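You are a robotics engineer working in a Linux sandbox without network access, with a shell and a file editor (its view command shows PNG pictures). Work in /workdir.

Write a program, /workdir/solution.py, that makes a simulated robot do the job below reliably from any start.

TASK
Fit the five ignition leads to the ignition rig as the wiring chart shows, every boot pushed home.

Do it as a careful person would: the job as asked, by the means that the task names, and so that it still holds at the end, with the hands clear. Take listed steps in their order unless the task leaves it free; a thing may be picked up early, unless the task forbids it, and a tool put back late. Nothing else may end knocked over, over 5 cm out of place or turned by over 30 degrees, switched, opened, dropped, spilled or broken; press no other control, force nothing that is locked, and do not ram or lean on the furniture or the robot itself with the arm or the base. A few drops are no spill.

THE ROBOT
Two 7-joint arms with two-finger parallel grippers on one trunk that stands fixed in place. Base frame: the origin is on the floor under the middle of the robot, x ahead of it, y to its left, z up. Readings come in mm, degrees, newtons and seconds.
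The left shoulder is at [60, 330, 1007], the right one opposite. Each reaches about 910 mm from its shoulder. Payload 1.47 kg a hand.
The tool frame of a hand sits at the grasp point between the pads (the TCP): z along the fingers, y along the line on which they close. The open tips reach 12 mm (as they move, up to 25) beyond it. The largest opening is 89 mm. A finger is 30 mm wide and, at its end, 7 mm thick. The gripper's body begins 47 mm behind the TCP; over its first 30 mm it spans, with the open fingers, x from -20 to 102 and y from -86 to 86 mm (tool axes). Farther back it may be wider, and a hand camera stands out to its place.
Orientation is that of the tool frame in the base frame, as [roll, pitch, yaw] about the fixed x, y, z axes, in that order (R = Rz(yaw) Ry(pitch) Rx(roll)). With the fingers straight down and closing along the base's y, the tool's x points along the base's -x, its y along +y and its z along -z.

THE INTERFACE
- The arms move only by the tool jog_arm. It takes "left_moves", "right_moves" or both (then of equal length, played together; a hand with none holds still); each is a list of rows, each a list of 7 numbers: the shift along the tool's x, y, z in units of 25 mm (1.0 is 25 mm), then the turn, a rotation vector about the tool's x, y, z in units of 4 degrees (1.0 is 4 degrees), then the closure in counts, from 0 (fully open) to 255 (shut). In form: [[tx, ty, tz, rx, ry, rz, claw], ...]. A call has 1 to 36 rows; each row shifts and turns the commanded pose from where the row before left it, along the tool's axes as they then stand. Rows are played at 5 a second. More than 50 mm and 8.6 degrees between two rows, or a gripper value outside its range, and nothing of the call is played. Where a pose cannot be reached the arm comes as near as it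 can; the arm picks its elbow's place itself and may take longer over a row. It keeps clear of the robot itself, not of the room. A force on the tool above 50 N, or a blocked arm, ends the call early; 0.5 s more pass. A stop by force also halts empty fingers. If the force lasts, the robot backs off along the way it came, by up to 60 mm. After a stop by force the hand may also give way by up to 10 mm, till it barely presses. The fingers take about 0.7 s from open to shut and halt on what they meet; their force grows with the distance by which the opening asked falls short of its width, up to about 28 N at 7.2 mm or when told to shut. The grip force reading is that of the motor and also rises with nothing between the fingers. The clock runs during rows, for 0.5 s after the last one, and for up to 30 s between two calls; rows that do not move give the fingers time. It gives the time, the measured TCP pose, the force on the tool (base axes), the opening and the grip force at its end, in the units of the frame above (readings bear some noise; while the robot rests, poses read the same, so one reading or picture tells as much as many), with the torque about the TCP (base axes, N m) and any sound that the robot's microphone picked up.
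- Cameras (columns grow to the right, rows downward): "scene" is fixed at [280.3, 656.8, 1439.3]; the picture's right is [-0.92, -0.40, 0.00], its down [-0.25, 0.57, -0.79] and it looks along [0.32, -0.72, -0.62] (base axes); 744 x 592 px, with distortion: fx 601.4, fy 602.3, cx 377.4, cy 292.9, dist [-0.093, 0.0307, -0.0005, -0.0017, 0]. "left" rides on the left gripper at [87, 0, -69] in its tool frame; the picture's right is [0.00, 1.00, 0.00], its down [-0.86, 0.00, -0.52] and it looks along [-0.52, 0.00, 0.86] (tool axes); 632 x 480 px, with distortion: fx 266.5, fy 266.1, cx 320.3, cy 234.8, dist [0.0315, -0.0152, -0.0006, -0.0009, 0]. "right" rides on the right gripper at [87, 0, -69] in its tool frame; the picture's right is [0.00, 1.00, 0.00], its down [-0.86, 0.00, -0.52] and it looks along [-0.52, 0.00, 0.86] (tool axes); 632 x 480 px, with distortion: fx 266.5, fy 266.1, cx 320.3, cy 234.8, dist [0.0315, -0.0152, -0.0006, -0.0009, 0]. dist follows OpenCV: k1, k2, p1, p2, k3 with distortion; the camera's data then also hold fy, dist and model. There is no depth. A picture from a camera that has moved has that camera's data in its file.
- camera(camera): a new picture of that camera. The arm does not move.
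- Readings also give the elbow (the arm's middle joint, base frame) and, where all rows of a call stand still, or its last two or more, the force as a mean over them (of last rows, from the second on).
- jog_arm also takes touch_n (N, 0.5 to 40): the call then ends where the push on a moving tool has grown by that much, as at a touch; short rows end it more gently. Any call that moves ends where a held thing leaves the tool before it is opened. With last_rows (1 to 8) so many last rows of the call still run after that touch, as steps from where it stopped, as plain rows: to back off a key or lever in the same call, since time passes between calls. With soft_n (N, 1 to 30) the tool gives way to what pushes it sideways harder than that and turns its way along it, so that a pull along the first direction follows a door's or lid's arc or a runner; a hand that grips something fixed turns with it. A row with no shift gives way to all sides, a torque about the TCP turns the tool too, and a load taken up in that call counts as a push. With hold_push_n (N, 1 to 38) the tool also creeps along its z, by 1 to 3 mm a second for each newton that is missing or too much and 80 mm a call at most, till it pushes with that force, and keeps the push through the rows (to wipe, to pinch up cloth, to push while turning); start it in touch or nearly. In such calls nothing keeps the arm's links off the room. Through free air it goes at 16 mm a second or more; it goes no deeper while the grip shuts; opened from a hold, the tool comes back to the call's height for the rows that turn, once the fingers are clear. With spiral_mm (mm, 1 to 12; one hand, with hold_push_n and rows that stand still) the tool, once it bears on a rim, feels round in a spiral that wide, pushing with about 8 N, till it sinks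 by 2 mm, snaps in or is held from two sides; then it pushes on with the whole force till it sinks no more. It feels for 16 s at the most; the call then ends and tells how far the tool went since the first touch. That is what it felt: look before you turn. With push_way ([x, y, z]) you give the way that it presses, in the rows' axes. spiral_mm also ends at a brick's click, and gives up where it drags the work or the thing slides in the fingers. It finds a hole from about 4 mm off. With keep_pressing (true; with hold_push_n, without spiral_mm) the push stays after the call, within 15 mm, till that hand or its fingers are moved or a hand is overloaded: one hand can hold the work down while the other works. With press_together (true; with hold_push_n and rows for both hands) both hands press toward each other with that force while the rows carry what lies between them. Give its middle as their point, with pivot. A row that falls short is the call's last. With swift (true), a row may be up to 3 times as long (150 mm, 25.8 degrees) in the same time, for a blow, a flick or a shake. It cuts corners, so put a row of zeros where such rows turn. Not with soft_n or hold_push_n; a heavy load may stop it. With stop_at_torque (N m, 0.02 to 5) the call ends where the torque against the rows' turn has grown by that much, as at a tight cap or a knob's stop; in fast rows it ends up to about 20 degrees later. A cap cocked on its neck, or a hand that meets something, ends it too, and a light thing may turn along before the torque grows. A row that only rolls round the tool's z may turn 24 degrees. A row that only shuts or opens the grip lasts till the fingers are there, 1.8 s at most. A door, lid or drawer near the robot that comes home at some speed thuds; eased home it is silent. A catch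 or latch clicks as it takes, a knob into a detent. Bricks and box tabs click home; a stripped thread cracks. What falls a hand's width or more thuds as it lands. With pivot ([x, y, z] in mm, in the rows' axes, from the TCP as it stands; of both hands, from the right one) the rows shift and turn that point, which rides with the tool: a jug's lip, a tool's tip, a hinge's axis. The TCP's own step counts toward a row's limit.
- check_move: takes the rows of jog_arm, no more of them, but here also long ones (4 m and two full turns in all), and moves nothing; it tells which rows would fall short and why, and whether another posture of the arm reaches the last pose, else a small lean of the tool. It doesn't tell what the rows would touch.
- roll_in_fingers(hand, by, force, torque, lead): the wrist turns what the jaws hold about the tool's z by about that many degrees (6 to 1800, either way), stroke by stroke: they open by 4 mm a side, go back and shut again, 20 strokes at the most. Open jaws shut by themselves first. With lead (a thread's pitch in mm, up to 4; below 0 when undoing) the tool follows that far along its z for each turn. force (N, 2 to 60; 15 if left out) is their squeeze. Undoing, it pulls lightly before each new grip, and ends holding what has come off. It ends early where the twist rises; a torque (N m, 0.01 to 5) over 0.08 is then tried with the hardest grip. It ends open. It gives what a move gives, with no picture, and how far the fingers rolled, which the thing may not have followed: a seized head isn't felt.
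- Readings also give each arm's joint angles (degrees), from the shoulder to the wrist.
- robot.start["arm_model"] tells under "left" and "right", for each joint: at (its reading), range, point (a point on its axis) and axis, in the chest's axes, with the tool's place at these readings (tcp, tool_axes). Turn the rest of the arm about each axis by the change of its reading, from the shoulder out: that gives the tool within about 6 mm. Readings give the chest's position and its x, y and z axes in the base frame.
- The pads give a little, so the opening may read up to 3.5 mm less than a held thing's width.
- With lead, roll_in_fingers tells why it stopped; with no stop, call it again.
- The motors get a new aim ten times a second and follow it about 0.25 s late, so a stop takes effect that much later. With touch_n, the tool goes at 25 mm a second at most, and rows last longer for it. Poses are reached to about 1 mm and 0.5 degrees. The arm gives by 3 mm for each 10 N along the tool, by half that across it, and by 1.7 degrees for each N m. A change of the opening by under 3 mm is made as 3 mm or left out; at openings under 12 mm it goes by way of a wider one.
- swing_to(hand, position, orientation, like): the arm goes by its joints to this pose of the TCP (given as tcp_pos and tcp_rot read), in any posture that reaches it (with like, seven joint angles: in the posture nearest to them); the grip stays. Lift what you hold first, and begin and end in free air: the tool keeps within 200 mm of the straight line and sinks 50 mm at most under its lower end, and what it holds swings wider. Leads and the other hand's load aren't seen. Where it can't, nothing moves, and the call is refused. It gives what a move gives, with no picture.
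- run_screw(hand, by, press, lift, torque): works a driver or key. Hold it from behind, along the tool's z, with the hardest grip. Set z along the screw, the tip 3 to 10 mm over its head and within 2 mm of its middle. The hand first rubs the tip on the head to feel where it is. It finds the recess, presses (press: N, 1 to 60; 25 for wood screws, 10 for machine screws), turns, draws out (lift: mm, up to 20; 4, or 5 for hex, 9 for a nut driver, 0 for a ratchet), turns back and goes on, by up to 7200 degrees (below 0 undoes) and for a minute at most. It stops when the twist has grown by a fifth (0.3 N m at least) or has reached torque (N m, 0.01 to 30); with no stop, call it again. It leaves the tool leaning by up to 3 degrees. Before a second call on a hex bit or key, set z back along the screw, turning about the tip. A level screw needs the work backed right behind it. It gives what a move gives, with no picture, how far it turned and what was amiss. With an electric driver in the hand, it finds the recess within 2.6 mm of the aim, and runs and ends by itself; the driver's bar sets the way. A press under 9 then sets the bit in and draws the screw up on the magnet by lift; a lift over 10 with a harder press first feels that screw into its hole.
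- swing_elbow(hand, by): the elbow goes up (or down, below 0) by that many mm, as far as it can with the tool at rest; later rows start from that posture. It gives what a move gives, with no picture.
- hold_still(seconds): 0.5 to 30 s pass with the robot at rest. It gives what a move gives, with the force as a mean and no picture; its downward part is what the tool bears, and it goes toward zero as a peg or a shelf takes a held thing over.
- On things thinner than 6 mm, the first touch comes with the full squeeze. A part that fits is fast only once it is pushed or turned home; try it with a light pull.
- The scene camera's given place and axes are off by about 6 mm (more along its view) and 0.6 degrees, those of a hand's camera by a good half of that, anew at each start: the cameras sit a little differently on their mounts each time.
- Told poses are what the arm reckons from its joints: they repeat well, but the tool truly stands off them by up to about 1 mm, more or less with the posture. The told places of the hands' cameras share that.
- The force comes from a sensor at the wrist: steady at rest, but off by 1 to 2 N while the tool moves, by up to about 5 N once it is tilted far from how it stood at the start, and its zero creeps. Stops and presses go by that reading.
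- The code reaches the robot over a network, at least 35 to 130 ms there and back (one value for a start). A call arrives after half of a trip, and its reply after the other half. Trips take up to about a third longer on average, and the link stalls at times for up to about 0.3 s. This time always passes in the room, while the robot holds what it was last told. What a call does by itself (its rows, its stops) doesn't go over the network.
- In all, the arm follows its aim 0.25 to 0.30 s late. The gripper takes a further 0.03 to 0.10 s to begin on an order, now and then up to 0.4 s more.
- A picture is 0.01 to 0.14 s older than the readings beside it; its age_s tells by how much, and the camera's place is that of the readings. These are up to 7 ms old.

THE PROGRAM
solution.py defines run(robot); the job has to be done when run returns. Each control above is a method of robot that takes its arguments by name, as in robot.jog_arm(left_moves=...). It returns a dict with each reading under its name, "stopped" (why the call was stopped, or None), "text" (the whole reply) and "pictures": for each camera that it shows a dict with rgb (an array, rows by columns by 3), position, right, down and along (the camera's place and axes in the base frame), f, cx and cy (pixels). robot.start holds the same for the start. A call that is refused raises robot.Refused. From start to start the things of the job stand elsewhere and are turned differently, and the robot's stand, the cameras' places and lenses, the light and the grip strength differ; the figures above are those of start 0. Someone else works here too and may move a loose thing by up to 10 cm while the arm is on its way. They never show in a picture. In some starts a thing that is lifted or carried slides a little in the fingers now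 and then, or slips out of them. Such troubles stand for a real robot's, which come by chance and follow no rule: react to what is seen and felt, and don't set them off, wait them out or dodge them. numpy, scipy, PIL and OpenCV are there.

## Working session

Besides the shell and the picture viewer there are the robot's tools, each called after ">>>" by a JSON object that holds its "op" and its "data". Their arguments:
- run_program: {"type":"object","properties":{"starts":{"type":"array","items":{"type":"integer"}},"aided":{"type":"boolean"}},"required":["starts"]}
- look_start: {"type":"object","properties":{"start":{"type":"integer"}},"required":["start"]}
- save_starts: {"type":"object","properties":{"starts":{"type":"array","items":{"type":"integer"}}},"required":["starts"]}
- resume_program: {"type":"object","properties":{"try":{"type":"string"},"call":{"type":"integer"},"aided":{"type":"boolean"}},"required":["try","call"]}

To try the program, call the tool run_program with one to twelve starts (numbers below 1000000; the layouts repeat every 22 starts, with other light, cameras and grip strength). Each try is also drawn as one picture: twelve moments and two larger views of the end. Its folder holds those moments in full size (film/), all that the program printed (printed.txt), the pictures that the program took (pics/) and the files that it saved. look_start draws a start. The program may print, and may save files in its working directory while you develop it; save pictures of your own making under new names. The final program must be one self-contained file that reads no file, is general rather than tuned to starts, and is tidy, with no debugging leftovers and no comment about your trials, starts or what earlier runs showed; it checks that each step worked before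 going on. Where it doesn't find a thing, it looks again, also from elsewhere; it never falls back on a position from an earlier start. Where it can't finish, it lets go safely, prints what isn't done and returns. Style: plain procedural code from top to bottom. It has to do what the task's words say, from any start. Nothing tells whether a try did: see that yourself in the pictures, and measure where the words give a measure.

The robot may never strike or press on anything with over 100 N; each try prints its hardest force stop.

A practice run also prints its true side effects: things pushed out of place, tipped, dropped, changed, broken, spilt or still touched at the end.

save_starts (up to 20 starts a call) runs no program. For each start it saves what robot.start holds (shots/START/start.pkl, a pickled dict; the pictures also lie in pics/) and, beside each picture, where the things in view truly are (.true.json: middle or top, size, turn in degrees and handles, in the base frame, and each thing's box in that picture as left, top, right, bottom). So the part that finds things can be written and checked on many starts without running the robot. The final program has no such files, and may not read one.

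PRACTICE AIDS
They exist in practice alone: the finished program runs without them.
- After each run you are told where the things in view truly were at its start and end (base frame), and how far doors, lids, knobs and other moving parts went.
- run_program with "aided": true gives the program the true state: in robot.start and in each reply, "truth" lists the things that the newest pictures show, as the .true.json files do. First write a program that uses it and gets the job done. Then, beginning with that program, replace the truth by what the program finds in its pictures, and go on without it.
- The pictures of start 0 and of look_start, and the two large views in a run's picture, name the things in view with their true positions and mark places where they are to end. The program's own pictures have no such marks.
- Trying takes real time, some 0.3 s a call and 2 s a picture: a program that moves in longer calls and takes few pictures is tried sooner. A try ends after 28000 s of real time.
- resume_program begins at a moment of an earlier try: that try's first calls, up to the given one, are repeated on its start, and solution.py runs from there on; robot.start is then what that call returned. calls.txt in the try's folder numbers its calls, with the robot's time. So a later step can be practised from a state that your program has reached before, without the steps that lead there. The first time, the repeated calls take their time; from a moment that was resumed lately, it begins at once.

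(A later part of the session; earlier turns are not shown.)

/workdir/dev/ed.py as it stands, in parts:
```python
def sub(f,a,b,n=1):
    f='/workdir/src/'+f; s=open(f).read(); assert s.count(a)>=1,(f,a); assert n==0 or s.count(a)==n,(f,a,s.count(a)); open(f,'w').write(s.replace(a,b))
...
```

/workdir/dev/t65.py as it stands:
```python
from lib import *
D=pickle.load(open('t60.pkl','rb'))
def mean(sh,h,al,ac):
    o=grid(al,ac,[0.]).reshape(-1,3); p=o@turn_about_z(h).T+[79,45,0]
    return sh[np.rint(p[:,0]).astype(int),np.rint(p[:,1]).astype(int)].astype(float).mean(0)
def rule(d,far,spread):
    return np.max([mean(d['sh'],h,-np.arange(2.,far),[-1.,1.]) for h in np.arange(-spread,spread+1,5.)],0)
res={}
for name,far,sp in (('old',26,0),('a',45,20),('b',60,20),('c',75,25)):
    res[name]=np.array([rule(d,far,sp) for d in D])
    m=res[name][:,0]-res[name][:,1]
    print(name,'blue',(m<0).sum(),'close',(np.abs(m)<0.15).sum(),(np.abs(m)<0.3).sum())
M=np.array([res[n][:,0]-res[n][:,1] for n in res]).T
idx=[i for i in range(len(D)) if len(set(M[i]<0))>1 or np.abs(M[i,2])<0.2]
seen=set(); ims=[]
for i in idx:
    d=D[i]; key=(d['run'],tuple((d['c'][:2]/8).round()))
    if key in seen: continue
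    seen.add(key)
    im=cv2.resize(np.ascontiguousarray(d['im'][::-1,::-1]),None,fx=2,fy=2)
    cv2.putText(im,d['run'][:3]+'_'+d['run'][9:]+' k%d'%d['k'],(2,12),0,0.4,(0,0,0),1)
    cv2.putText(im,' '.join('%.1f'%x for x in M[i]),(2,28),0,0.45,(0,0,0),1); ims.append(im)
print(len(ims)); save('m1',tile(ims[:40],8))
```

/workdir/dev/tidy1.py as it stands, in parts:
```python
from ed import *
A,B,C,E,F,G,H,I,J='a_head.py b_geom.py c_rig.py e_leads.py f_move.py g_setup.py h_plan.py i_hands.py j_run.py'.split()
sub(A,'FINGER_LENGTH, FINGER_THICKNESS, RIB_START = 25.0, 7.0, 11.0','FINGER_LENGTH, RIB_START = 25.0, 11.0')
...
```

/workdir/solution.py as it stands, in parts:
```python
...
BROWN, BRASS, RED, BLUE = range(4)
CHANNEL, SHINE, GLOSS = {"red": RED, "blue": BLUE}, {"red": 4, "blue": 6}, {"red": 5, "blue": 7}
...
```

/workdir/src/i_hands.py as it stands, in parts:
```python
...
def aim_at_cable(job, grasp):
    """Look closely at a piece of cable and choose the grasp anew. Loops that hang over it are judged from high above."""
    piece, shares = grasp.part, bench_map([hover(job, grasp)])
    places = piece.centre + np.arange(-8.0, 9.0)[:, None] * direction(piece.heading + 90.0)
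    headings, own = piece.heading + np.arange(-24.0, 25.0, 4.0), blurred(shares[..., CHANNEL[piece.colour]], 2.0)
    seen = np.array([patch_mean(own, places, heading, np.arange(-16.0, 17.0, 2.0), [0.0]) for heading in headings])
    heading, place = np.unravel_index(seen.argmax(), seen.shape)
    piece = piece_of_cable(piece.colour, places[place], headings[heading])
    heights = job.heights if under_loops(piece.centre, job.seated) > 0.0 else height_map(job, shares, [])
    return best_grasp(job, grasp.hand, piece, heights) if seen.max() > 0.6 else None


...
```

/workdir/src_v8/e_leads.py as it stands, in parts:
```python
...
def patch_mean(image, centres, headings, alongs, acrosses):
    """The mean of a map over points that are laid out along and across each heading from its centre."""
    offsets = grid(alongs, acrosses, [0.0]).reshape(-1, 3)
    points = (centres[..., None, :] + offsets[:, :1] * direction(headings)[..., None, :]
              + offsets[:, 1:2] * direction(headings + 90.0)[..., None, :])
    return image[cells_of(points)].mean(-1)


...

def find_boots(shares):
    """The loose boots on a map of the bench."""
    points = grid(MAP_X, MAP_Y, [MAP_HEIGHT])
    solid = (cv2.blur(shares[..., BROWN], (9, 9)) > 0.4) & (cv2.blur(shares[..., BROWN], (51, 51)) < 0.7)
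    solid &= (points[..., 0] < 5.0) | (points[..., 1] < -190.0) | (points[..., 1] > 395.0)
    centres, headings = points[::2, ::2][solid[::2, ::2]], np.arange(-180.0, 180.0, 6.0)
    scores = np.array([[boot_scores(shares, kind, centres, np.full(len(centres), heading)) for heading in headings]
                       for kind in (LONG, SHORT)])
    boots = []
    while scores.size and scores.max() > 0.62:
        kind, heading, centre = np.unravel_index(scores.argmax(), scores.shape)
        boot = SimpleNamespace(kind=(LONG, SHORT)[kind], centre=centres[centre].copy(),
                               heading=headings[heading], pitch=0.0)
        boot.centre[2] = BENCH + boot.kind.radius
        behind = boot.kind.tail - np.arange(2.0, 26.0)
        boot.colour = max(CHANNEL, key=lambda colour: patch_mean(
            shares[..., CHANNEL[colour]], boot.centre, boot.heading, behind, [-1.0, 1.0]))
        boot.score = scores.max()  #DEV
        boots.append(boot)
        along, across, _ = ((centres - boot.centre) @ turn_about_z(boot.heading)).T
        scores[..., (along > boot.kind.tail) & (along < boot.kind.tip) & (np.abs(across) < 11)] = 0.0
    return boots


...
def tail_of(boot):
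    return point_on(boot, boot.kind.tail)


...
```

View /workdir/v/m1.png

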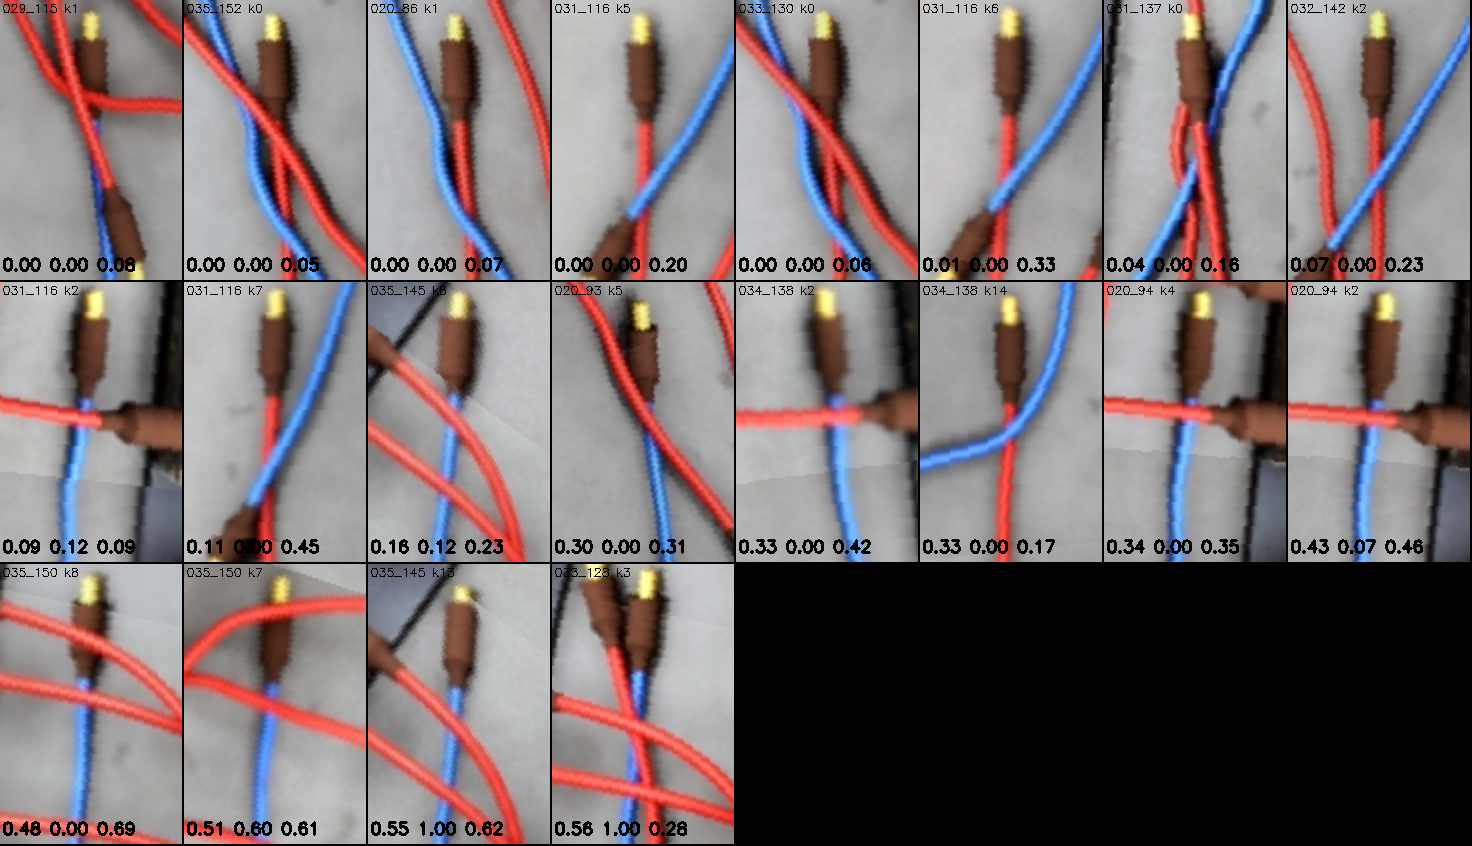

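```bash
cd /workdir/dev; cat > t67.py <<'E'
exec(open('t65.py').read().split('seen=set()')[0])
blue=(M[:,0]<0); blue[idx]=True
def ev(name,m):
    s=np.where(blue,-m,m); o=np.argsort(s)[:7]; print(name,(s<0).sum(),(s<0.1).sum(),[(D[i]['run'][:3]+'_'+D[i]['run'][9:],D[i]['k'],'b' if blue[i] else 'r',round(float(s[i]),2)) for i in o])
R={}
for far,sp in ((26,0),(26,10),(26,20),(32,10),(32,15),(36,10),(36,15),(45,10),(45,20),(60,20)):
    r=np.array([rule(d,far,sp) for d in D]); R[far,sp]=r
    for w in (1,1.5): ev((far,sp,w),r[:,0]-w*r[:,1])
E
python t67.py | cut -c1-230
```

```text
old blue 1012 close 16 68
a blue 1010 close 15 51
b blue 1009 close 19 53
c blue 1004 close 28 48
(26, 0, 1) 10 18 [('029_115', 1, 'b', -0.59), ('025_90', 14, 'b', -0.31), ('025_90', 13, 'b', -0.31), ('035_145', 8, 'b', -0.29), ('031_116', 2, 'b', -0.26), ('020_93', 5, 'b', -0.21), ('034_138', 2, 'b', -0.17)]
(26, 0, 1.5) 8 9 [('029_115', 1, 'b', -0.59), ('025_90', 13, 'b', -0.31), ('025_90', 14, 'b', -0.31), ('035_145', 8, 'b', -0.26), ('031_116', 2, 'b', -0.24), ('020_93', 5, 'b', -0.13), ('034_138', 2, 'b', -0.09)]
(26, 10, 1) 5 21 [('029_115', 1, 'b', -0.8), ('035_145', 8, 'b', -0.25), ('020_93', 5, 'b', -0.1), ('025_90', 14, 'b', -0.03), ('035_145', 10, 'b', -0.01), ('031_116', 2, 'b', 0.0), ('025_90', 13, 'b', 0.03)]
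(26, 10, 1.5) 2 4 [('029_115', 1, 'b', -0.8), ('035_145', 8, 'b', -0.06), ('034_138', 14, 'r', 0.03), ('020_93', 5, 'b', 0.06), ('025_90', 14, 'b', 0.12), ('031_116', 2, 'b', 0.18), ('035_145', 10, 'b', 0.18)]
(26, 20, 1) 15 36 [('029_115', 1, 'b', -0.85), ('020_93', 4, 'b', -0.43), ('020_93', 5, 'b', -0.33), ('035_145', 8, 'b', -0.26), ('035_145', 12, 'b', -0.25), ('024_91', 14, 'b', -0.12), ('024_91', 13, 'b', -0.12)]
(26, 20, 1.5) 6 8 [('029_115', 1, 'b', -0.85), ('034_138', 14, 'r', -0.2), ('020_93', 4, 'b', -0.17), ('020_93', 5, 'b', -0.16), ('035_145', 12, 'b', -0.09), ('035_145', 8, 'b', -0.07), ('024_91', 13, 'b', 0.04)]
(32, 10, 1) 6 18 [('029_115', 1, 'b', -0.68), ('033_128', 3, 'b', -0.13), ('035_150', 3, 'b', -0.02), ('033_128', 1, 'b', -0.02), ('035_145', 8, 'b', -0.01), ('024_91', 13, 'b', -0.01), ('024_91', 14, 'b', 0.03)]
(32, 10, 1.5) 1 3 [('029_115', 1, 'b', -0.66), ('033_128', 3, 'b', 0.03), ('031_116', 7, 'r', 0.09), ('024_91', 13, 'b', 0.12), ('033_128', 1, 'b', 0.16), ('024_91', 14, 'b', 0.17), ('035_150', 3, 'b', 0.17)]
(32, 15, 1) 10 22 [('029_115', 1, 'b', -0.85), ('033_128', 3, 'b', -0.13), ('035_145', 8, 'b', -0.12), ('035_150', 3, 'b', -0.05), ('024_91', 13, 'b', -0.03), ('024_91', 14, 'b', -0.03), ('020_106', 1, 'b', -0.03)]
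(32, 15, 1.5) 1 4 [('029_115', 1, 'b', -0.84), ('033_128', 3, 'b', 0.03), ('031_116', 7, 'r', 0.09), ('024_91', 13, 'b', 0.1), ('024_91', 14, 'b', 0.11), ('034_138', 14, 'r', 0.12), ('035_145', 8, 'b', 0.13)]
(36, 10, 1) 9 16 [('029_115', 1, 'b', -0.57), ('033_128', 3, 'b', -0.23), ('033_128', 1, 'b', -0.08), ('035_150', 3, 'b', -0.07), ('024_91', 13, 'b', -0.06), ('024_91', 14, 'b', -0.04), ('020_106', 0, 'b', -0.01)]
(36, 10, 1.5) 2 7 [('029_115', 1, 'b', -0.52), ('033_128', 3, 'b', -0.09), ('024_91', 13, 'b', 0.06), ('031_116', 7, 'r', 0.08), ('033_128', 1, 'b', 0.08), ('024_91', 14, 'b', 0.09), ('035_150', 3, 'b', 0.1)]
(36, 15, 1) 11 18 [('029_115', 1, 'b', -0.78), ('033_128', 3, 'b', -0.23), ('033_128', 1, 'b', -0.08), ('035_150', 3, 'b', -0.07), ('024_91', 13, 'b', -0.06), ('024_91', 14, 'b', -0.04), ('020_106', 1, 'b', -0.02)]
(36, 15, 1.5) 2 7 [('029_115', 1, 'b', -0.73), ('033_128', 3, 'b', -0.09), ('024_91', 13, 'b', 0.06), ('031_116', 7, 'r', 0.08), ('033_128', 1, 'b', 0.08), ('024_91', 14, 'b', 0.09), ('035_150', 3, 'b', 0.1)]
(45, 10, 1) 10 15 [('029_115', 1, 'b', -0.3), ('033_128', 3, 'b', -0.28), ('035_150', 3, 'b', -0.25), ('033_128', 1, 'b', -0.18), ('020_106', 0, 'b', -0.15), ('033_128', 0, 'b', -0.14), ('033_128', 2, 'b', -0.12)]
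(45, 10, 1.5) 4 11 [('029_115', 1, 'b', -0.18), ('033_128', 3, 'b', -0.14), ('035_150', 3, 'b', -0.12), ('033_128', 1, 'b', -0.03), ('020_106', 0, 'b', 0.0), ('033_128', 0, 'b', 0.02), ('035_150', 1, 'b', 0.02)]
(45, 20, 1) 12 18 [('029_115', 1, 'b', -0.46), ('033_128', 3, 'b', -0.28), ('035_150', 3, 'b', -0.25), ('035_145', 8, 'b', -0.23), ('033_128', 1, 'b', -0.18), ('020_106', 0, 'b', -0.15), ('033_128', 0, 'b', -0.14)]
(45, 20, 1.5) 5 13 [('029_115', 1, 'b', -0.34), ('033_128', 3, 'b', -0.14), ('035_150', 3, 'b', -0.12), ('033_128', 1, 'b', -0.03), ('035_145', 8, 'b', -0.01), ('020_106', 0, 'b', 0.0), ('033_128', 0, 'b', 0.02)]
(60, 20, 1) 13 20 [('033_128', 3, 'b', -0.44), ('035_150', 3, 'b', -0.44), ('033_128', 1, 'b', -0.35), ('035_150', 1, 'b', -0.34), ('035_150', 2, 'b', -0.33), ('033_128', 2, 'b', -0.31), ('035_150', 0, 'b', -0.2)]
(60, 20, 1.5) 7 12 [('035_150', 3, 'b', -0.33), ('033_128', 3, 'b', -0.33), ('035_150', 2, 'b', -0.23), ('033_128', 1, 'b', -0.23), ('035_150', 1, 'b', -0.22), ('033_128', 2, 'b', -0.18), ('035_150', 0, 'b', -0.02)]
```

```bash
cd /workdir/dev; cat > p_tmp.py <<'E'
from ed import *
sub('e_leads.py','''        behind = boot.kind.tail - np.arange(2.0, 26.0)
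        boot.colour = max(CHANNEL, key=lambda colour: patch_mean(
            shares[..., CHANNEL[colour]], boot.centre, boot.heading, behind, [-1.0, 1.0]))
''','''        boot.colour = colour_behind(shares, boot)
''')
sub('e_leads.py','''def find_boots(shares):''','''def colour_behind(shares, boot):
    """The colour of a boot's cable. Blue counts for more, as red cables cross it more often than the other way."""
    red, blue = (patch_mean(shares[..., channel], tail_of(boot), boot.heading + np.arange(-10.0, 11.0, 5.0),
                            -np.arange(2.0, 32.0), [-1.0, 1.0]).max() for channel in (RED, BLUE))
    return "blue" if 1.5 * blue > red else "red"


def find_boots(shares):''')
sub('i_hands.py','Loops that hang over it are judged from high above.','Loops over it are judged from high above.')
E
python p_tmp.py; cd ..; ./build.sh final; awk 'length>120' solution.py; ./build.sh dev; cp -r src src_v9
```

```text
1558 solution.py
1663 solution.py
```

>>> {"op": "run_program", "data": {"starts": [167,172,182,165,189,194,154,155,156,157,158,161]}}

```text
start 167: the program ran to its end; ended at 1126 s after 617 calls; force stops 0; side effects: none; picture: runs/041_start167/film.png
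truly, at the start (base frame, mm): plug lead middle [340.0, 14.0, 744.0]; long boot middle [326.0, 288.0, 748.0], turned 3.0 degrees; short boot middle [349.0, -249.0, 747.0], turned 5.0 degrees; plug lead middle [371.0, 109.0, 744.0]; long boot middle [375.0, 383.0, 748.0], turned -3.0 degrees; short boot middle [386.0, -153.0, 747.0], turned 9.0 degrees; plug lead middle [537.0, 222.0, 746.0]; long boot middle [568.0, 493.0, 748.0], turned -3.0 degrees; short boot middle [478.0, -35.0, 748.0], turned -19.0 degrees; plug lead middle [476.0, 55.0, 744.0]; long boot middle [509.0, 327.0, 748.0], turned -7.0 degrees; short boot middle [439.0, -206.0, 747.0], turned -7.0 degrees; coil lead middle [537.0, 67.0, 745.0]; short boot middle [466.0, 216.0, 749.0], turned 29.0 degrees; short boot middle [562.0, -98.0, 747.0], turned 1.0 degrees
truly, at the end (base frame, mm): plug lead middle [427.0, 225.0, 780.0]; long boot middle [556.0, 360.0, 798.0], turned -88.0 degrees; short boot middle [560.0, 95.0, 798.0], turned 93.0 degrees; plug lead middle [420.0, 149.0, 771.0]; long boot middle [557.0, 240.0, 798.0], turned -89.0 degrees; short boot middle [560.0, 65.0, 798.0], turned 91.0 degrees; plug lead middle [424.0, 103.0, 768.0]; long boot middle [557.0, 180.0, 798.0], turned -90.0 degrees; short boot middle [560.0, 4.0, 797.0], turned 101.0 degrees; plug lead middle [440.0, 138.0, 781.0]; long boot middle [557.0, 300.0, 798.0], turned -88.0 degrees; short boot middle [560.0, -25.0, 798.0], turned 91.0 degrees; coil lead middle [472.0, -35.0, 793.0]; short boot middle [560.0, 35.0, 798.0], turned 90.0 degrees; short boot middle [560.0, -105.0, 798.0], turned 90.0 degrees; box of valve collets middle [480.0, -470.0, 756.0], turned -90.0 degrees
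Trying again, as socket 4 is out of reach with this grip.
Trying again, as the lead does not lie free.
All five leads are fitted.

start 172: the program ran to its end; ended at 832 s after 460 calls; force stops 0; side effects: none; picture: runs/041_start172/film.png
truly, at the start (base frame, mm): plug lead middle [404.0, 91.0, 744.0]; long boot middle [428.0, 364.0, 748.0], turned -8.0 degrees; short boot middle [386.0, -172.0, 747.0], turned -4.0 degrees; plug lead middle [470.0, -114.0, 749.0]; long boot middle [380.0, 144.0, 748.0], turned -155.0 degrees; short boot middle [533.0, -370.0, 748.0], turned 3.0 degrees; plug lead middle [445.0, -20.0, 744.0]; long boot middle [448.0, 254.0, 748.0], turned 4.0 degrees; short boot middle [440.0, -283.0, 747.0], turned 5.0 degrees; plug lead middle [525.0, 10.0, 746.0]; long boot middle [502.0, 282.0, 748.0], turned 0.0 degrees; short boot middle [599.0, -241.0, 748.0], turned 13.0 degrees; coil lead middle [557.0, -69.0, 744.0]; short boot middle [535.0, 98.0, 747.0], turned 7.0 degrees; short boot middle [576.0, -236.0, 748.0], turned 8.0 degrees
truly, at the end (base frame, mm): plug lead middle [469.0, -1.0, 772.0]; long boot middle [607.0, 90.0, 798.0], turned -89.0 degrees; short boot middle [610.0, -85.0, 798.0], turned 91.0 degrees; plug lead middle [470.0, -58.0, 772.0]; long boot middle [607.0, 30.0, 798.0], turned 90.0 degrees; short boot middle [610.0, -146.0, 798.0], turned 88.0 degrees; plug lead middle [477.0, 75.0, 781.0]; long boot middle [606.0, 210.0, 798.0], turned -88.0 degrees; short boot middle [610.0, -55.0, 798.0], turned 93.0 degrees; plug lead middle [490.0, -12.0, 783.0]; long boot middle [607.0, 150.0, 798.0], turned -89.0 degrees; short boot middle [610.0, -175.0, 798.0], turned 93.0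 degrees; coil lead middle [521.0, -185.0, 794.0]; short boot middle [609.0, -115.0, 798.0], turned -90.0 degrees; short boot middle [610.0, -255.0, 798.0], turned 92.0 degrees; box of valve collets middle [530.0, -620.0, 756.0], turned -90.0 degrees
All five leads are fitted.

start 182: the program ran to its end; ended at 866 s after 499 calls; force stops 0; side effects: none; picture: runs/041_start182/film.png
truly, at the start (base frame, mm): plug lead middle [488.0, -86.0, 744.0]; long boot middle [554.0, 181.0, 750.0], turned 175.0 degrees; short boot middle [430.0, -343.0, 750.0], turned -177.0 degrees; plug lead middle [407.0, 33.0, 744.0]; long boot middle [392.0, 307.0, 748.0], turned 3.0 degrees; short boot middle [416.0, -230.0, 747.0], turned 3.0 degrees; plug lead middle [465.0, -1.0, 744.0]; long boot middle [465.0, 273.0, 748.0], turned -1.0 degrees; short boot middle [445.0, -263.0, 754.0], turned 7.0 degrees; plug lead middle [464.0, -15.0, 748.0]; long boot middle [485.0, 257.0, 748.0], turned 171.0 degrees; short boot middle [487.0, -276.0, 747.0], turned -173.0 degrees; coil lead middle [586.0, -110.0, 744.0]; short boot middle [583.0, 58.0, 747.0], turned 1.0 degrees; short boot middle [587.0, -279.0, 747.0], turned 1.0 degrees
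truly, at the end (base frame, mm): plug lead middle [476.0, 73.0, 785.0]; long boot middle [607.0, 210.0, 798.0], turned 92.0 degrees; short boot middle [610.0, -55.0, 798.0], turned -87.0 degrees; plug lead middle [469.0, -2.0, 774.0]; long boot middle [607.0, 90.0, 798.0], turned -89.0 degrees; short boot middle [610.0, -85.0, 798.0], turned 91.0 degrees; plug lead middle [489.0, -15.0, 784.0]; long boot middle [606.0, 150.0, 798.0], turned -89.0 degrees; short boot middle [609.0, -175.0, 798.0], turned 91.0 degrees; plug lead middle [470.0, -54.0, 772.0]; long boot middle [607.0, 30.0, 798.0], turned 89.0 degrees; short boot middle [609.0, -146.0, 797.0], turned 91.0 degrees; coil lead middle [520.0, -185.0, 794.0]; short boot middle [609.0, -115.0, 798.0], turned -89.0 degrees; short boot middle [610.0, -255.0, 798.0], turned 88.0 degrees; box of valve collets middle [530.0, -620.0, 756.0], turned -90.0 degrees
Trying again, as an arm fell short of its goal.
All five leads are fitted.

start 165: the program ran to its end; ended at 658 s after 406 calls; force stops 0; side effects: none; picture: runs/041_start165/film.png
truly, at the start (base frame, mm): plug lead middle [472.0, 15.0, 744.0]; long boot middle [465.0, 288.0, 748.0], turned 1.0 degrees; short boot middle [474.0, -249.0, 747.0], turned 1.0 degrees; plug lead middle [583.0, 107.0, 746.0]; long boot middle [634.0, 375.0, 748.0], turned -11.0 degrees; short boot middle [503.0, -144.0, 748.0], turned -30.0 degrees; plug lead middle [548.0, 40.0, 744.0]; long boot middle [548.0, 314.0, 748.0], turned -1.0 degrees; short boot middle [557.0, -224.0, 747.0], turned 5.0 degrees; plug lead middle [607.0, -72.0, 744.0]; long boot middle [636.0, 200.0, 748.0], turned -7.0 degrees; short boot middle [574.0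, -334.0, 747.0], turned -7.0 degrees; coil lead middle [666.0, -54.0, 744.0]; short boot middle [650.0, 114.0, 747.0], turned 5.0 degrees; short boot middle [679.0, -222.0, 747.0], turned 5.0 degrees
truly, at the end (base frame, mm): plug lead middle [590.0, -13.0, 781.0]; long boot middle [706.0, 150.0, 798.0], turned -88.0 degrees; short boot middle [710.0, -175.0, 798.0], turned 91.0 degrees; plug lead middle [570.0, -59.0, 768.0]; long boot middle [707.0, 30.0, 798.0], turned -89.0 degrees; short boot middle [710.0, -146.0, 798.0], turned 94.0 degrees; plug lead middle [577.0, 74.0, 779.0]; long boot middle [707.0, 210.0, 798.0], turned -87.0 degrees; short boot middle [709.0, -55.0, 798.0], turned 93.0 degrees; plug lead middle [569.0, -1.0, 771.0]; long boot middle [706.0, 90.0, 798.0], turned -88.0 degrees; short boot middle [710.0, -85.0, 797.0], turned 91.0 degrees; coil lead middle [620.0, -187.0, 792.0]; short boot middle [709.0, -115.0, 798.0], turned -88.0 degrees; short boot middle [710.0, -255.0, 798.0], turned 88.0 degrees; box of valve collets middle [630.0, -620.0, 756.0], turned -90.0 degrees
All five leads are fitted.

start 189: the program ran to its end; ended at 863 s after 510 calls; force stops 0; side effects: none; picture: runs/041_start189/film.png
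truly, at the start (base frame, mm): plug lead middle [340.0, 14.0, 744.0]; long boot middle [326.0, 288.0, 748.0], turned 3.0 degrees; short boot middle [349.0, -249.0, 747.0], turned 5.0 degrees; plug lead middle [371.0, 109.0, 744.0]; long boot middle [375.0, 383.0, 748.0], turned -3.0 degrees; short boot middle [386.0, -153.0, 747.0], turned 9.0 degrees; plug lead middle [537.0, 222.0, 746.0]; long boot middle [568.0, 493.0, 748.0], turned -3.0 degrees; short boot middle [478.0, -35.0, 748.0], turned -19.0 degrees; plug lead middle [476.0, 55.0, 744.0]; long boot middle [509.0, 327.0, 748.0], turned -7.0 degrees; short boot middle [439.0, -206.0, 747.0], turned -7.0 degrees; coil lead middle [537.0, 67.0, 745.0]; short boot middle [466.0, 216.0, 749.0], turned 29.0 degrees; short boot middle [562.0, -98.0, 747.0], turned 1.0 degrees
truly, at the end (base frame, mm): plug lead middle [439.0, 137.0, 781.0]; long boot middle [556.0, 300.0, 798.0], turned -88.0 degrees; short boot middle [560.0, -25.0, 798.0], turned 91.0 degrees; plug lead middle [419.0, 150.0, 771.0]; long boot middle [556.0, 240.0, 798.0], turned -90.0 degrees; short boot middle [560.0, 65.0, 798.0], turned 91.0 degrees; plug lead middle [423.0, 100.0, 768.0]; long boot middle [557.0, 180.0, 798.0], turned -90.0 degrees; short boot middle [560.0, 4.0, 798.0], turned 101.0 degrees; plug lead middle [428.0, 222.0, 779.0]; long boot middle [556.0, 360.0, 798.0], turned -89.0 degrees; short boot middle [560.0, 95.0, 798.0], turned 91.0 degrees; coil lead middle [471.0, -36.0, 791.0]; short boot middle [560.0, 35.0, 798.0], turned -88.0 degrees; short boot middle [560.0, -105.0, 798.0], turned 90.0 degrees; box of valve collets middle [480.0, -470.0, 756.0], turned -90.0 degrees
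Trying again, as socket 4 is out of reach with this grip.
All five leads are fitted.

start 194: the program ran to its end; ended at 839 s after 457 calls; force stops 0; side effects: none; picture: runs/041_start194/film.png
truly, at the start (base frame, mm): plug lead middle [404.0, 91.0, 744.0]; long boot middle [428.0, 364.0, 748.0], turned -8.0 degrees; short boot middle [386.0, -172.0, 747.0], turned -4.0 degrees; plug lead middle [470.0, -114.0, 749.0]; long boot middle [380.0, 144.0, 748.0], turned -155.0 degrees; short boot middle [533.0, -370.0, 748.0], turned 3.0 degrees; plug lead middle [445.0, -20.0, 744.0]; long boot middle [448.0, 254.0, 748.0], turned 4.0 degrees; short boot middle [440.0, -283.0, 747.0], turned 5.0 degrees; plug lead middle [525.0, 10.0, 746.0]; long boot middle [502.0, 282.0, 748.0], turned 0.0 degrees; short boot middle [599.0, -241.0, 748.0], turned 13.0 degrees; coil lead middle [557.0, -69.0, 744.0]; short boot middle [535.0, 98.0, 747.0], turned 7.0 degrees; short boot middle [576.0, -236.0, 748.0], turned 8.0 degrees
truly, at the end (base frame, mm): plug lead middle [469.0, 0.0, 773.0]; long boot middle [607.0, 90.0, 798.0], turned -89.0 degrees; short boot middle [609.0, -85.0, 798.0], turned 90.0 degrees; plug lead middle [470.0, -58.0, 772.0]; long boot middle [607.0, 30.0, 798.0], turned 90.0 degrees; short boot middle [609.0, -146.0, 798.0], turned 89.0 degrees; plug lead middle [477.0, 74.0, 781.0]; long boot middle [606.0, 210.0, 798.0], turned -87.0 degrees; short boot middle [610.0, -55.0, 798.0], turned 93.0 degrees; plug lead middle [490.0, -14.0, 783.0]; long boot middle [607.0, 150.0, 798.0], turned -88.0 degrees; short boot middle [610.0, -175.0, 798.0], turned 90.0 degrees; coil lead middle [521.0, -186.0,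 792.0]; short boot middle [610.0, -115.0, 798.0], turned -89.0 degrees; short boot middle [610.0, -255.0, 798.0], turned 95.0 degrees; box of valve collets middle [530.0, -620.0, 756.0], turned -90.0 degrees
All five leads are fitted.

start 154: the program ran to its end; ended at 749 s after 460 calls; force stops 0; side effects: none; picture: runs/041_start154/film.png
truly, at the start (base frame, mm): plug lead middle [474.0, -155.0, 744.0]; long boot middle [478.0, 119.0, 748.0], turned -2.0 degrees; short boot middle [464.0, -419.0, 747.0], turned -1.0 degrees; plug lead middle [520.0, -17.0, 744.0]; long boot middle [524.0, 257.0, 748.0], turned -1.0 degrees; short boot middle [511.0, -281.0, 747.0], turned -1.0 degrees; plug lead middle [602.0, 28.0, 744.0]; long boot middle [628.0, 301.0, 748.0], turned -6.0 degrees; short boot middle [571.0, -234.0, 747.0], turned -6.0 degrees; plug lead middle [687.0, -169.0, 744.0]; long boot middle [672.0, 104.0, 748.0], turned -4.0 degrees; short boot middle [726.0, -430.0, 747.0], turned 9.0 degrees; coil lead middle [681.0, -192.0, 746.0]; short boot middle [705.0, -25.0, 747.0], turned -9.0 degrees; short boot middle [646.0, -357.0, 747.0], turned 168.0 degrees
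truly, at the end (base frame, mm): plug lead middle [590.0, -63.0, 781.0]; long boot middle [707.0, 100.0, 798.0], turned -88.0 degrees; short boot middle [710.0, -225.0, 798.0], turned 91.0 degrees; plug lead middle [577.0, 25.0, 779.0]; long boot middle [706.0, 160.0, 798.0], turned -87.0 degrees; short boot middle [710.0, -105.0, 798.0], turned 93.0 degrees; plug lead middle [569.0, -51.0, 771.0]; long boot middle [707.0, 40.0, 798.0], turned -88.0 degrees; short boot middle [710.0, -135.0, 798.0], turned 92.0 degrees; plug lead middle [570.0, -109.0, 769.0]; long boot middle [706.0, -20.0, 798.0], turned -89.0 degrees; short boot middle [710.0, -196.0, 798.0], turned 94.0 degrees; coil lead middle [621.0, -236.0, 793.0]; short boot middle [710.0, -165.0, 798.0], turned -90.0 degrees; short boot middle [710.0, -305.0, 798.0], turned -90.0 degrees; box of valve collets middle [630.0, -670.0, 756.0], turned -90.0 degrees
Trying again, as the lead does not lie free.
All five leads are fitted.

start 155: the program ran to its end; ended at 715 s after 436 calls; force stops 0; side effects: none; picture: runs/041_start155/film.png
truly, at the start (base frame, mm): plug lead middle [424.0, 30.0, 744.0]; long boot middle [429.0, 304.0, 748.0], turned -2.0 degrees; short boot middle [413.0, -233.0, 747.0], turned -2.0 degrees; plug lead middle [477.0, -20.0, 744.0]; long boot middle [473.0, 254.0, 748.0], turned 0.0 degrees; short boot middle [476.0, -284.0, 747.0], turned 0.0 degrees; plug lead middle [519.0, 0.0, 744.0]; long boot middle [516.0, 274.0, 748.0], turned 0.0 degrees; short boot middle [516.0, -264.0, 747.0], turned 0.0 degrees; plug lead middle [597.0, -121.0, 744.0]; long boot middle [623.0, 152.0, 748.0], turned -7.0 degrees; short boot middle [570.0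, -383.0, 747.0], turned -5.0 degrees; coil lead middle [583.0, -197.0, 747.0]; short boot middle [490.0, -59.0, 753.0], turned 41.0 degrees; short boot middle [636.0, -355.0, 747.0], turned -167.0 degrees
truly, at the end (base frame, mm): plug lead middle [519.0, 0.0, 772.0]; long boot middle [656.0, 90.0, 798.0], turned -88.0 degrees; short boot middle [660.0, -85.0, 798.0], turned 91.0 degrees; plug lead middle [528.0, 74.0, 779.0]; long boot middle [657.0, 210.0, 798.0], turned -87.0 degrees; short boot middle [660.0, -55.0, 798.0], turned 92.0 degrees; plug lead middle [539.0, -14.0, 781.0]; long boot middle [656.0, 150.0, 798.0], turned -88.0 degrees; short boot middle [660.0, -175.0, 798.0], turned 92.0 degrees; plug lead middle [520.0, -58.0, 769.0]; long boot middle [656.0, 30.0, 798.0], turned -87.0 degrees; short boot middle [660.0, -146.0, 798.0], turned 94.0 degrees; coil lead middle [570.0, -186.0, 793.0]; short boot middle [660.0, -115.0, 798.0], turned -90.0 degrees; short boot middle [660.0, -255.0, 798.0], turned -91.0 degrees; box of valve collets middle [580.0, -620.0, 756.0], turned -90.0 degrees
All five leads are fitted.

start 156: the program ran to its end; ended at 720 s after 439 calls; force stops 0; side effects: none; picture: runs/041_start156/film.png
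truly, at the start (base frame, mm): plug lead middle [321.0, 38.0, 744.0]; long boot middle [321.0, 312.0, 748.0], turned -1.0 degrees; short boot middle [315.0, -225.0, 747.0], turned -1.0 degrees; plug lead middle [463.0, -100.0, 746.0]; long boot middle [441.0, 172.0, 749.0], turned 7.0 degrees; short boot middle [455.0, -363.0, 747.0], turned -1.0 degrees; plug lead middle [484.0, 85.0, 744.0]; long boot middle [517.0, 357.0, 748.0], turned -5.0 degrees; short boot middle [472.0, -177.0, 752.0], turned 16.0 degrees; plug lead middle [416.0, 0.0, 744.0]; long boot middle [403.0, 274.0, 748.0], turned 2.0 degrees; short boot middle [424.0, -263.0, 747.0], turned 4.0 degrees; coil lead middle [486.0, -104.0, 744.0]; short boot middle [497.0, 64.0, 747.0], turned -4.0 degrees; short boot middle [472.0, -272.0, 747.0], turned -4.0 degrees
truly, at the end (base frame, mm): plug lead middle [428.0, 75.0, 778.0]; long boot middle [557.0, 210.0, 797.0], turned -87.0 degrees; short boot middle [560.0, -55.0, 798.0], turned 93.0 degrees; plug lead middle [420.0, -59.0, 769.0]; long boot middle [556.0, 30.0, 798.0], turned 88.0 degrees; short boot middle [560.0, -145.0, 798.0], turned 92.0 degrees; plug lead middle [420.0, 0.0, 771.0]; long boot middle [557.0, 90.0, 798.0], turned -88.0 degrees; short boot middle [560.0, -85.0, 798.0], turned 91.0 degrees; plug lead middle [440.0, -14.0, 781.0]; long boot middle [556.0, 150.0, 798.0], turned -88.0 degrees; short boot middle [560.0, -175.0, 798.0], turned 91.0 degrees; coil lead middle [471.0, -186.0, 793.0]; short boot middle [560.0, -115.0, 798.0], turned -88.0 degrees; short boot middle [560.0, -255.0, 798.0], turned 88.0 degrees; box of valve collets middle [480.0, -620.0, 756.0], turned -90.0 degrees
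All five leads are fitted.

start 157: the program ran to its end; ended at 680 s after 428 calls; force stops 0; side effects: none; picture: runs/041_start157/film.png
truly, at the start (base frame, mm): plug lead middle [316.0, 24.0, 744.0]; long boot middle [319.0, 298.0, 748.0], turned -1.0 degrees; short boot middle [307.0, -239.0, 747.0], turned -1.0 degrees; plug lead middle [491.0, -82.0, 744.0]; long boot middle [502.0, 192.0, 748.0], turned -3.0 degrees; short boot middle [474.0, -345.0, 747.0], turned -3.0 degrees; plug lead middle [392.0, 32.0, 744.0]; long boot middle [413.0, 305.0, 748.0], turned -5.0 degrees; short boot middle [366.0, -231.0, 747.0], turned -5.0 degrees; plug lead middle [445.0, 28.0, 744.0]; long boot middle [460.0, 301.0, 748.0], turned -4.0 degrees; short boot middle [425.0, -235.0, 747.0], turned -4.0 degrees; coil lead middle [524.0, -132.0, 744.0]; short boot middle [525.0, 36.0, 747.0], turned -1.0 degrees; short boot middle [520.0, -301.0, 747.0], turned -1.0 degrees
truly, at the end (base frame, mm): plug lead middle [427.0, 124.0, 780.0]; long boot middle [557.0, 260.0, 797.0], turned -86.0 degrees; short boot middle [560.0, -5.0, 798.0], turned 93.0 degrees; plug lead middle [421.0, -8.0, 768.0]; long boot middle [557.0, 80.0, 798.0], turned -90.0 degrees; short boot middle [560.0, -95.0, 798.0], turned 95.0 degrees; plug lead middle [419.0, 49.0, 772.0]; long boot middle [556.0, 140.0, 798.0], turned -88.0 degrees; short boot middle [560.0, -35.0, 798.0], turned 92.0 degrees; plug lead middle [439.0, 37.0, 782.0]; long boot middle [556.0, 200.0, 798.0], turned -88.0 degrees; short boot middle [560.0, -125.0, 798.0], turned 91.0 degrees; coil lead middle [471.0, -136.0, 791.0]; short boot middle [560.0, -65.0, 798.0], turned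 -88.0 degrees; short boot middle [560.0, -205.0, 798.0], turned 90.0 degrees; box of valve collets middle [480.0, -570.0, 756.0], turned -90.0 degrees
All five leads are fitted.

start 158: the program ran to its end; ended at 1132 s after 622 calls; force stops 0; side effects: none; picture: runs/041_start158/film.png
truly, at the start (base frame, mm): plug lead middle [338.0, 107.0, 744.0]; long boot middle [319.0, 381.0, 748.0], turned 3.0 degrees; short boot middle [351.0, -156.0, 747.0], turned 3.0 degrees; plug lead middle [448.0, -65.0, 744.0]; long boot middle [489.0, 206.0, 748.0], turned -9.0 degrees; short boot middle [388.0, -321.0, 747.0], turned -17.0 degrees; plug lead middle [403.0, 75.0, 744.0]; long boot middle [391.0, 348.0, 748.0], turned 2.0 degrees; short boot middle [410.0, -189.0, 747.0], turned 2.0 degrees; plug lead middle [455.0, 8.0, 747.0]; long boot middle [438.0, 279.0, 748.0], turned -2.0 degrees; short boot middle [541.0, -234.0, 749.0], turned 24.0 degrees; coil lead middle [527.0, -88.0, 744.0]; short boot middle [533.0, 80.0, 747.0], turned -3.0 degrees; short boot middle [518.0, -257.0, 748.0], turned -2.0 degrees
truly, at the end (base frame, mm): plug lead middle [419.0, 50.0, 772.0]; long boot middle [556.0, 140.0, 798.0], turned -89.0 degrees; short boot middle [560.0, -35.0, 798.0], turned 89.0 degrees; plug lead middle [430.0, 129.0, 774.0]; long boot middle [557.0, 260.0, 798.0], turned -90.0 degrees; short boot middle [560.0, -5.0, 798.0], turned 93.0 degrees; plug lead middle [421.0, -10.0, 769.0]; long boot middle [557.0, 80.0, 798.0], turned -89.0 degrees; short boot middle [560.0, -96.0, 798.0], turned 94.0 degrees; plug lead middle [445.0, 35.0, 769.0]; long boot middle [557.0, 200.0, 798.0], turned -88.0 degrees; short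 boot middle [560.0, -125.0, 798.0], turned 92.0 degrees; coil lead middle [472.0, -136.0, 790.0]; short boot middle [560.0, -65.0, 798.0], turned -88.0 degrees; short boot middle [560.0, -205.0, 798.0], turned 94.0 degrees; box of valve collets middle [480.0, -570.0, 756.0], turned -90.0 degrees
Trying again, as a finger came down on something.
Trying again, as a boot is no longer where it was seen.
All five leads are fitted.

start 161: the program ran to its end; ended at 704 s after 430 calls; force stops 0; side effects: none; picture: runs/041_start161/film.png
truly, at the start (base frame, mm): plug lead middle [326.0, 87.0, 744.0]; long boot middle [321.0, 361.0, 748.0], turned 0.0 degrees; short boot middle [325.0, -176.0, 747.0], turned 0.0 degrees; plug lead middle [375.0, 72.0, 744.0]; long boot middle [370.0, 345.0, 748.0], turned 0.0 degrees; short boot middle [374.0, -192.0, 747.0], turned 0.0 degrees; plug lead middle [463.0, -8.0, 744.0]; long boot middle [476.0, 266.0, 748.0], turned -3.0 degrees; short boot middle [445.0, -271.0, 747.0], turned -3.0 degrees; plug lead middle [534.0, 31.0, 744.0]; long boot middle [521.0, 305.0, 748.0], turned 2.0 degrees; short boot middle [541.0, -232.0, 747.0], turned 2.0 degrees; coil lead middle [508.0, -61.0, 744.0]; short boot middle [518.0, 108.0, 747.0], turned -4.0 degrees; short boot middle [495.0, -229.0, 747.0], turned -4.0 degrees
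truly, at the end (base frame, mm): plug lead middle [439.0, 86.0, 782.0]; long boot middle [557.0, 250.0, 798.0], turned -88.0 degrees; short boot middle [559.0, -75.0, 798.0], turned 91.0 degrees; plug lead middle [427.0, 174.0, 780.0]; long boot middle [557.0, 310.0, 798.0], turned -88.0 degrees; short boot middle [560.0, 45.0, 798.0], turned 92.0 degrees; plug lead middle [419.0, 99.0, 772.0]; long boot middle [556.0, 190.0, 798.0], turned -88.0 degrees; short boot middle [560.0, 15.0, 797.0], turned 91.0 degrees; plug lead middle [421.0, 47.0, 769.0]; long boot middle [557.0, 130.0, 798.0], turned -87.0 degrees; short boot middle [560.0, -45.0, 798.0], turned 94.0 degrees; coil lead middle [471.0, -85.0, 793.0]; short boot middle [560.0, -15.0, 798.0], turned -88.0 degrees; short boot middle [560.0, -155.0, 798.0], turned 85.0 degrees; box of valve collets middle [480.0, -520.0, 756.0], turned -90.0 degrees
All five leads are fitted.
```

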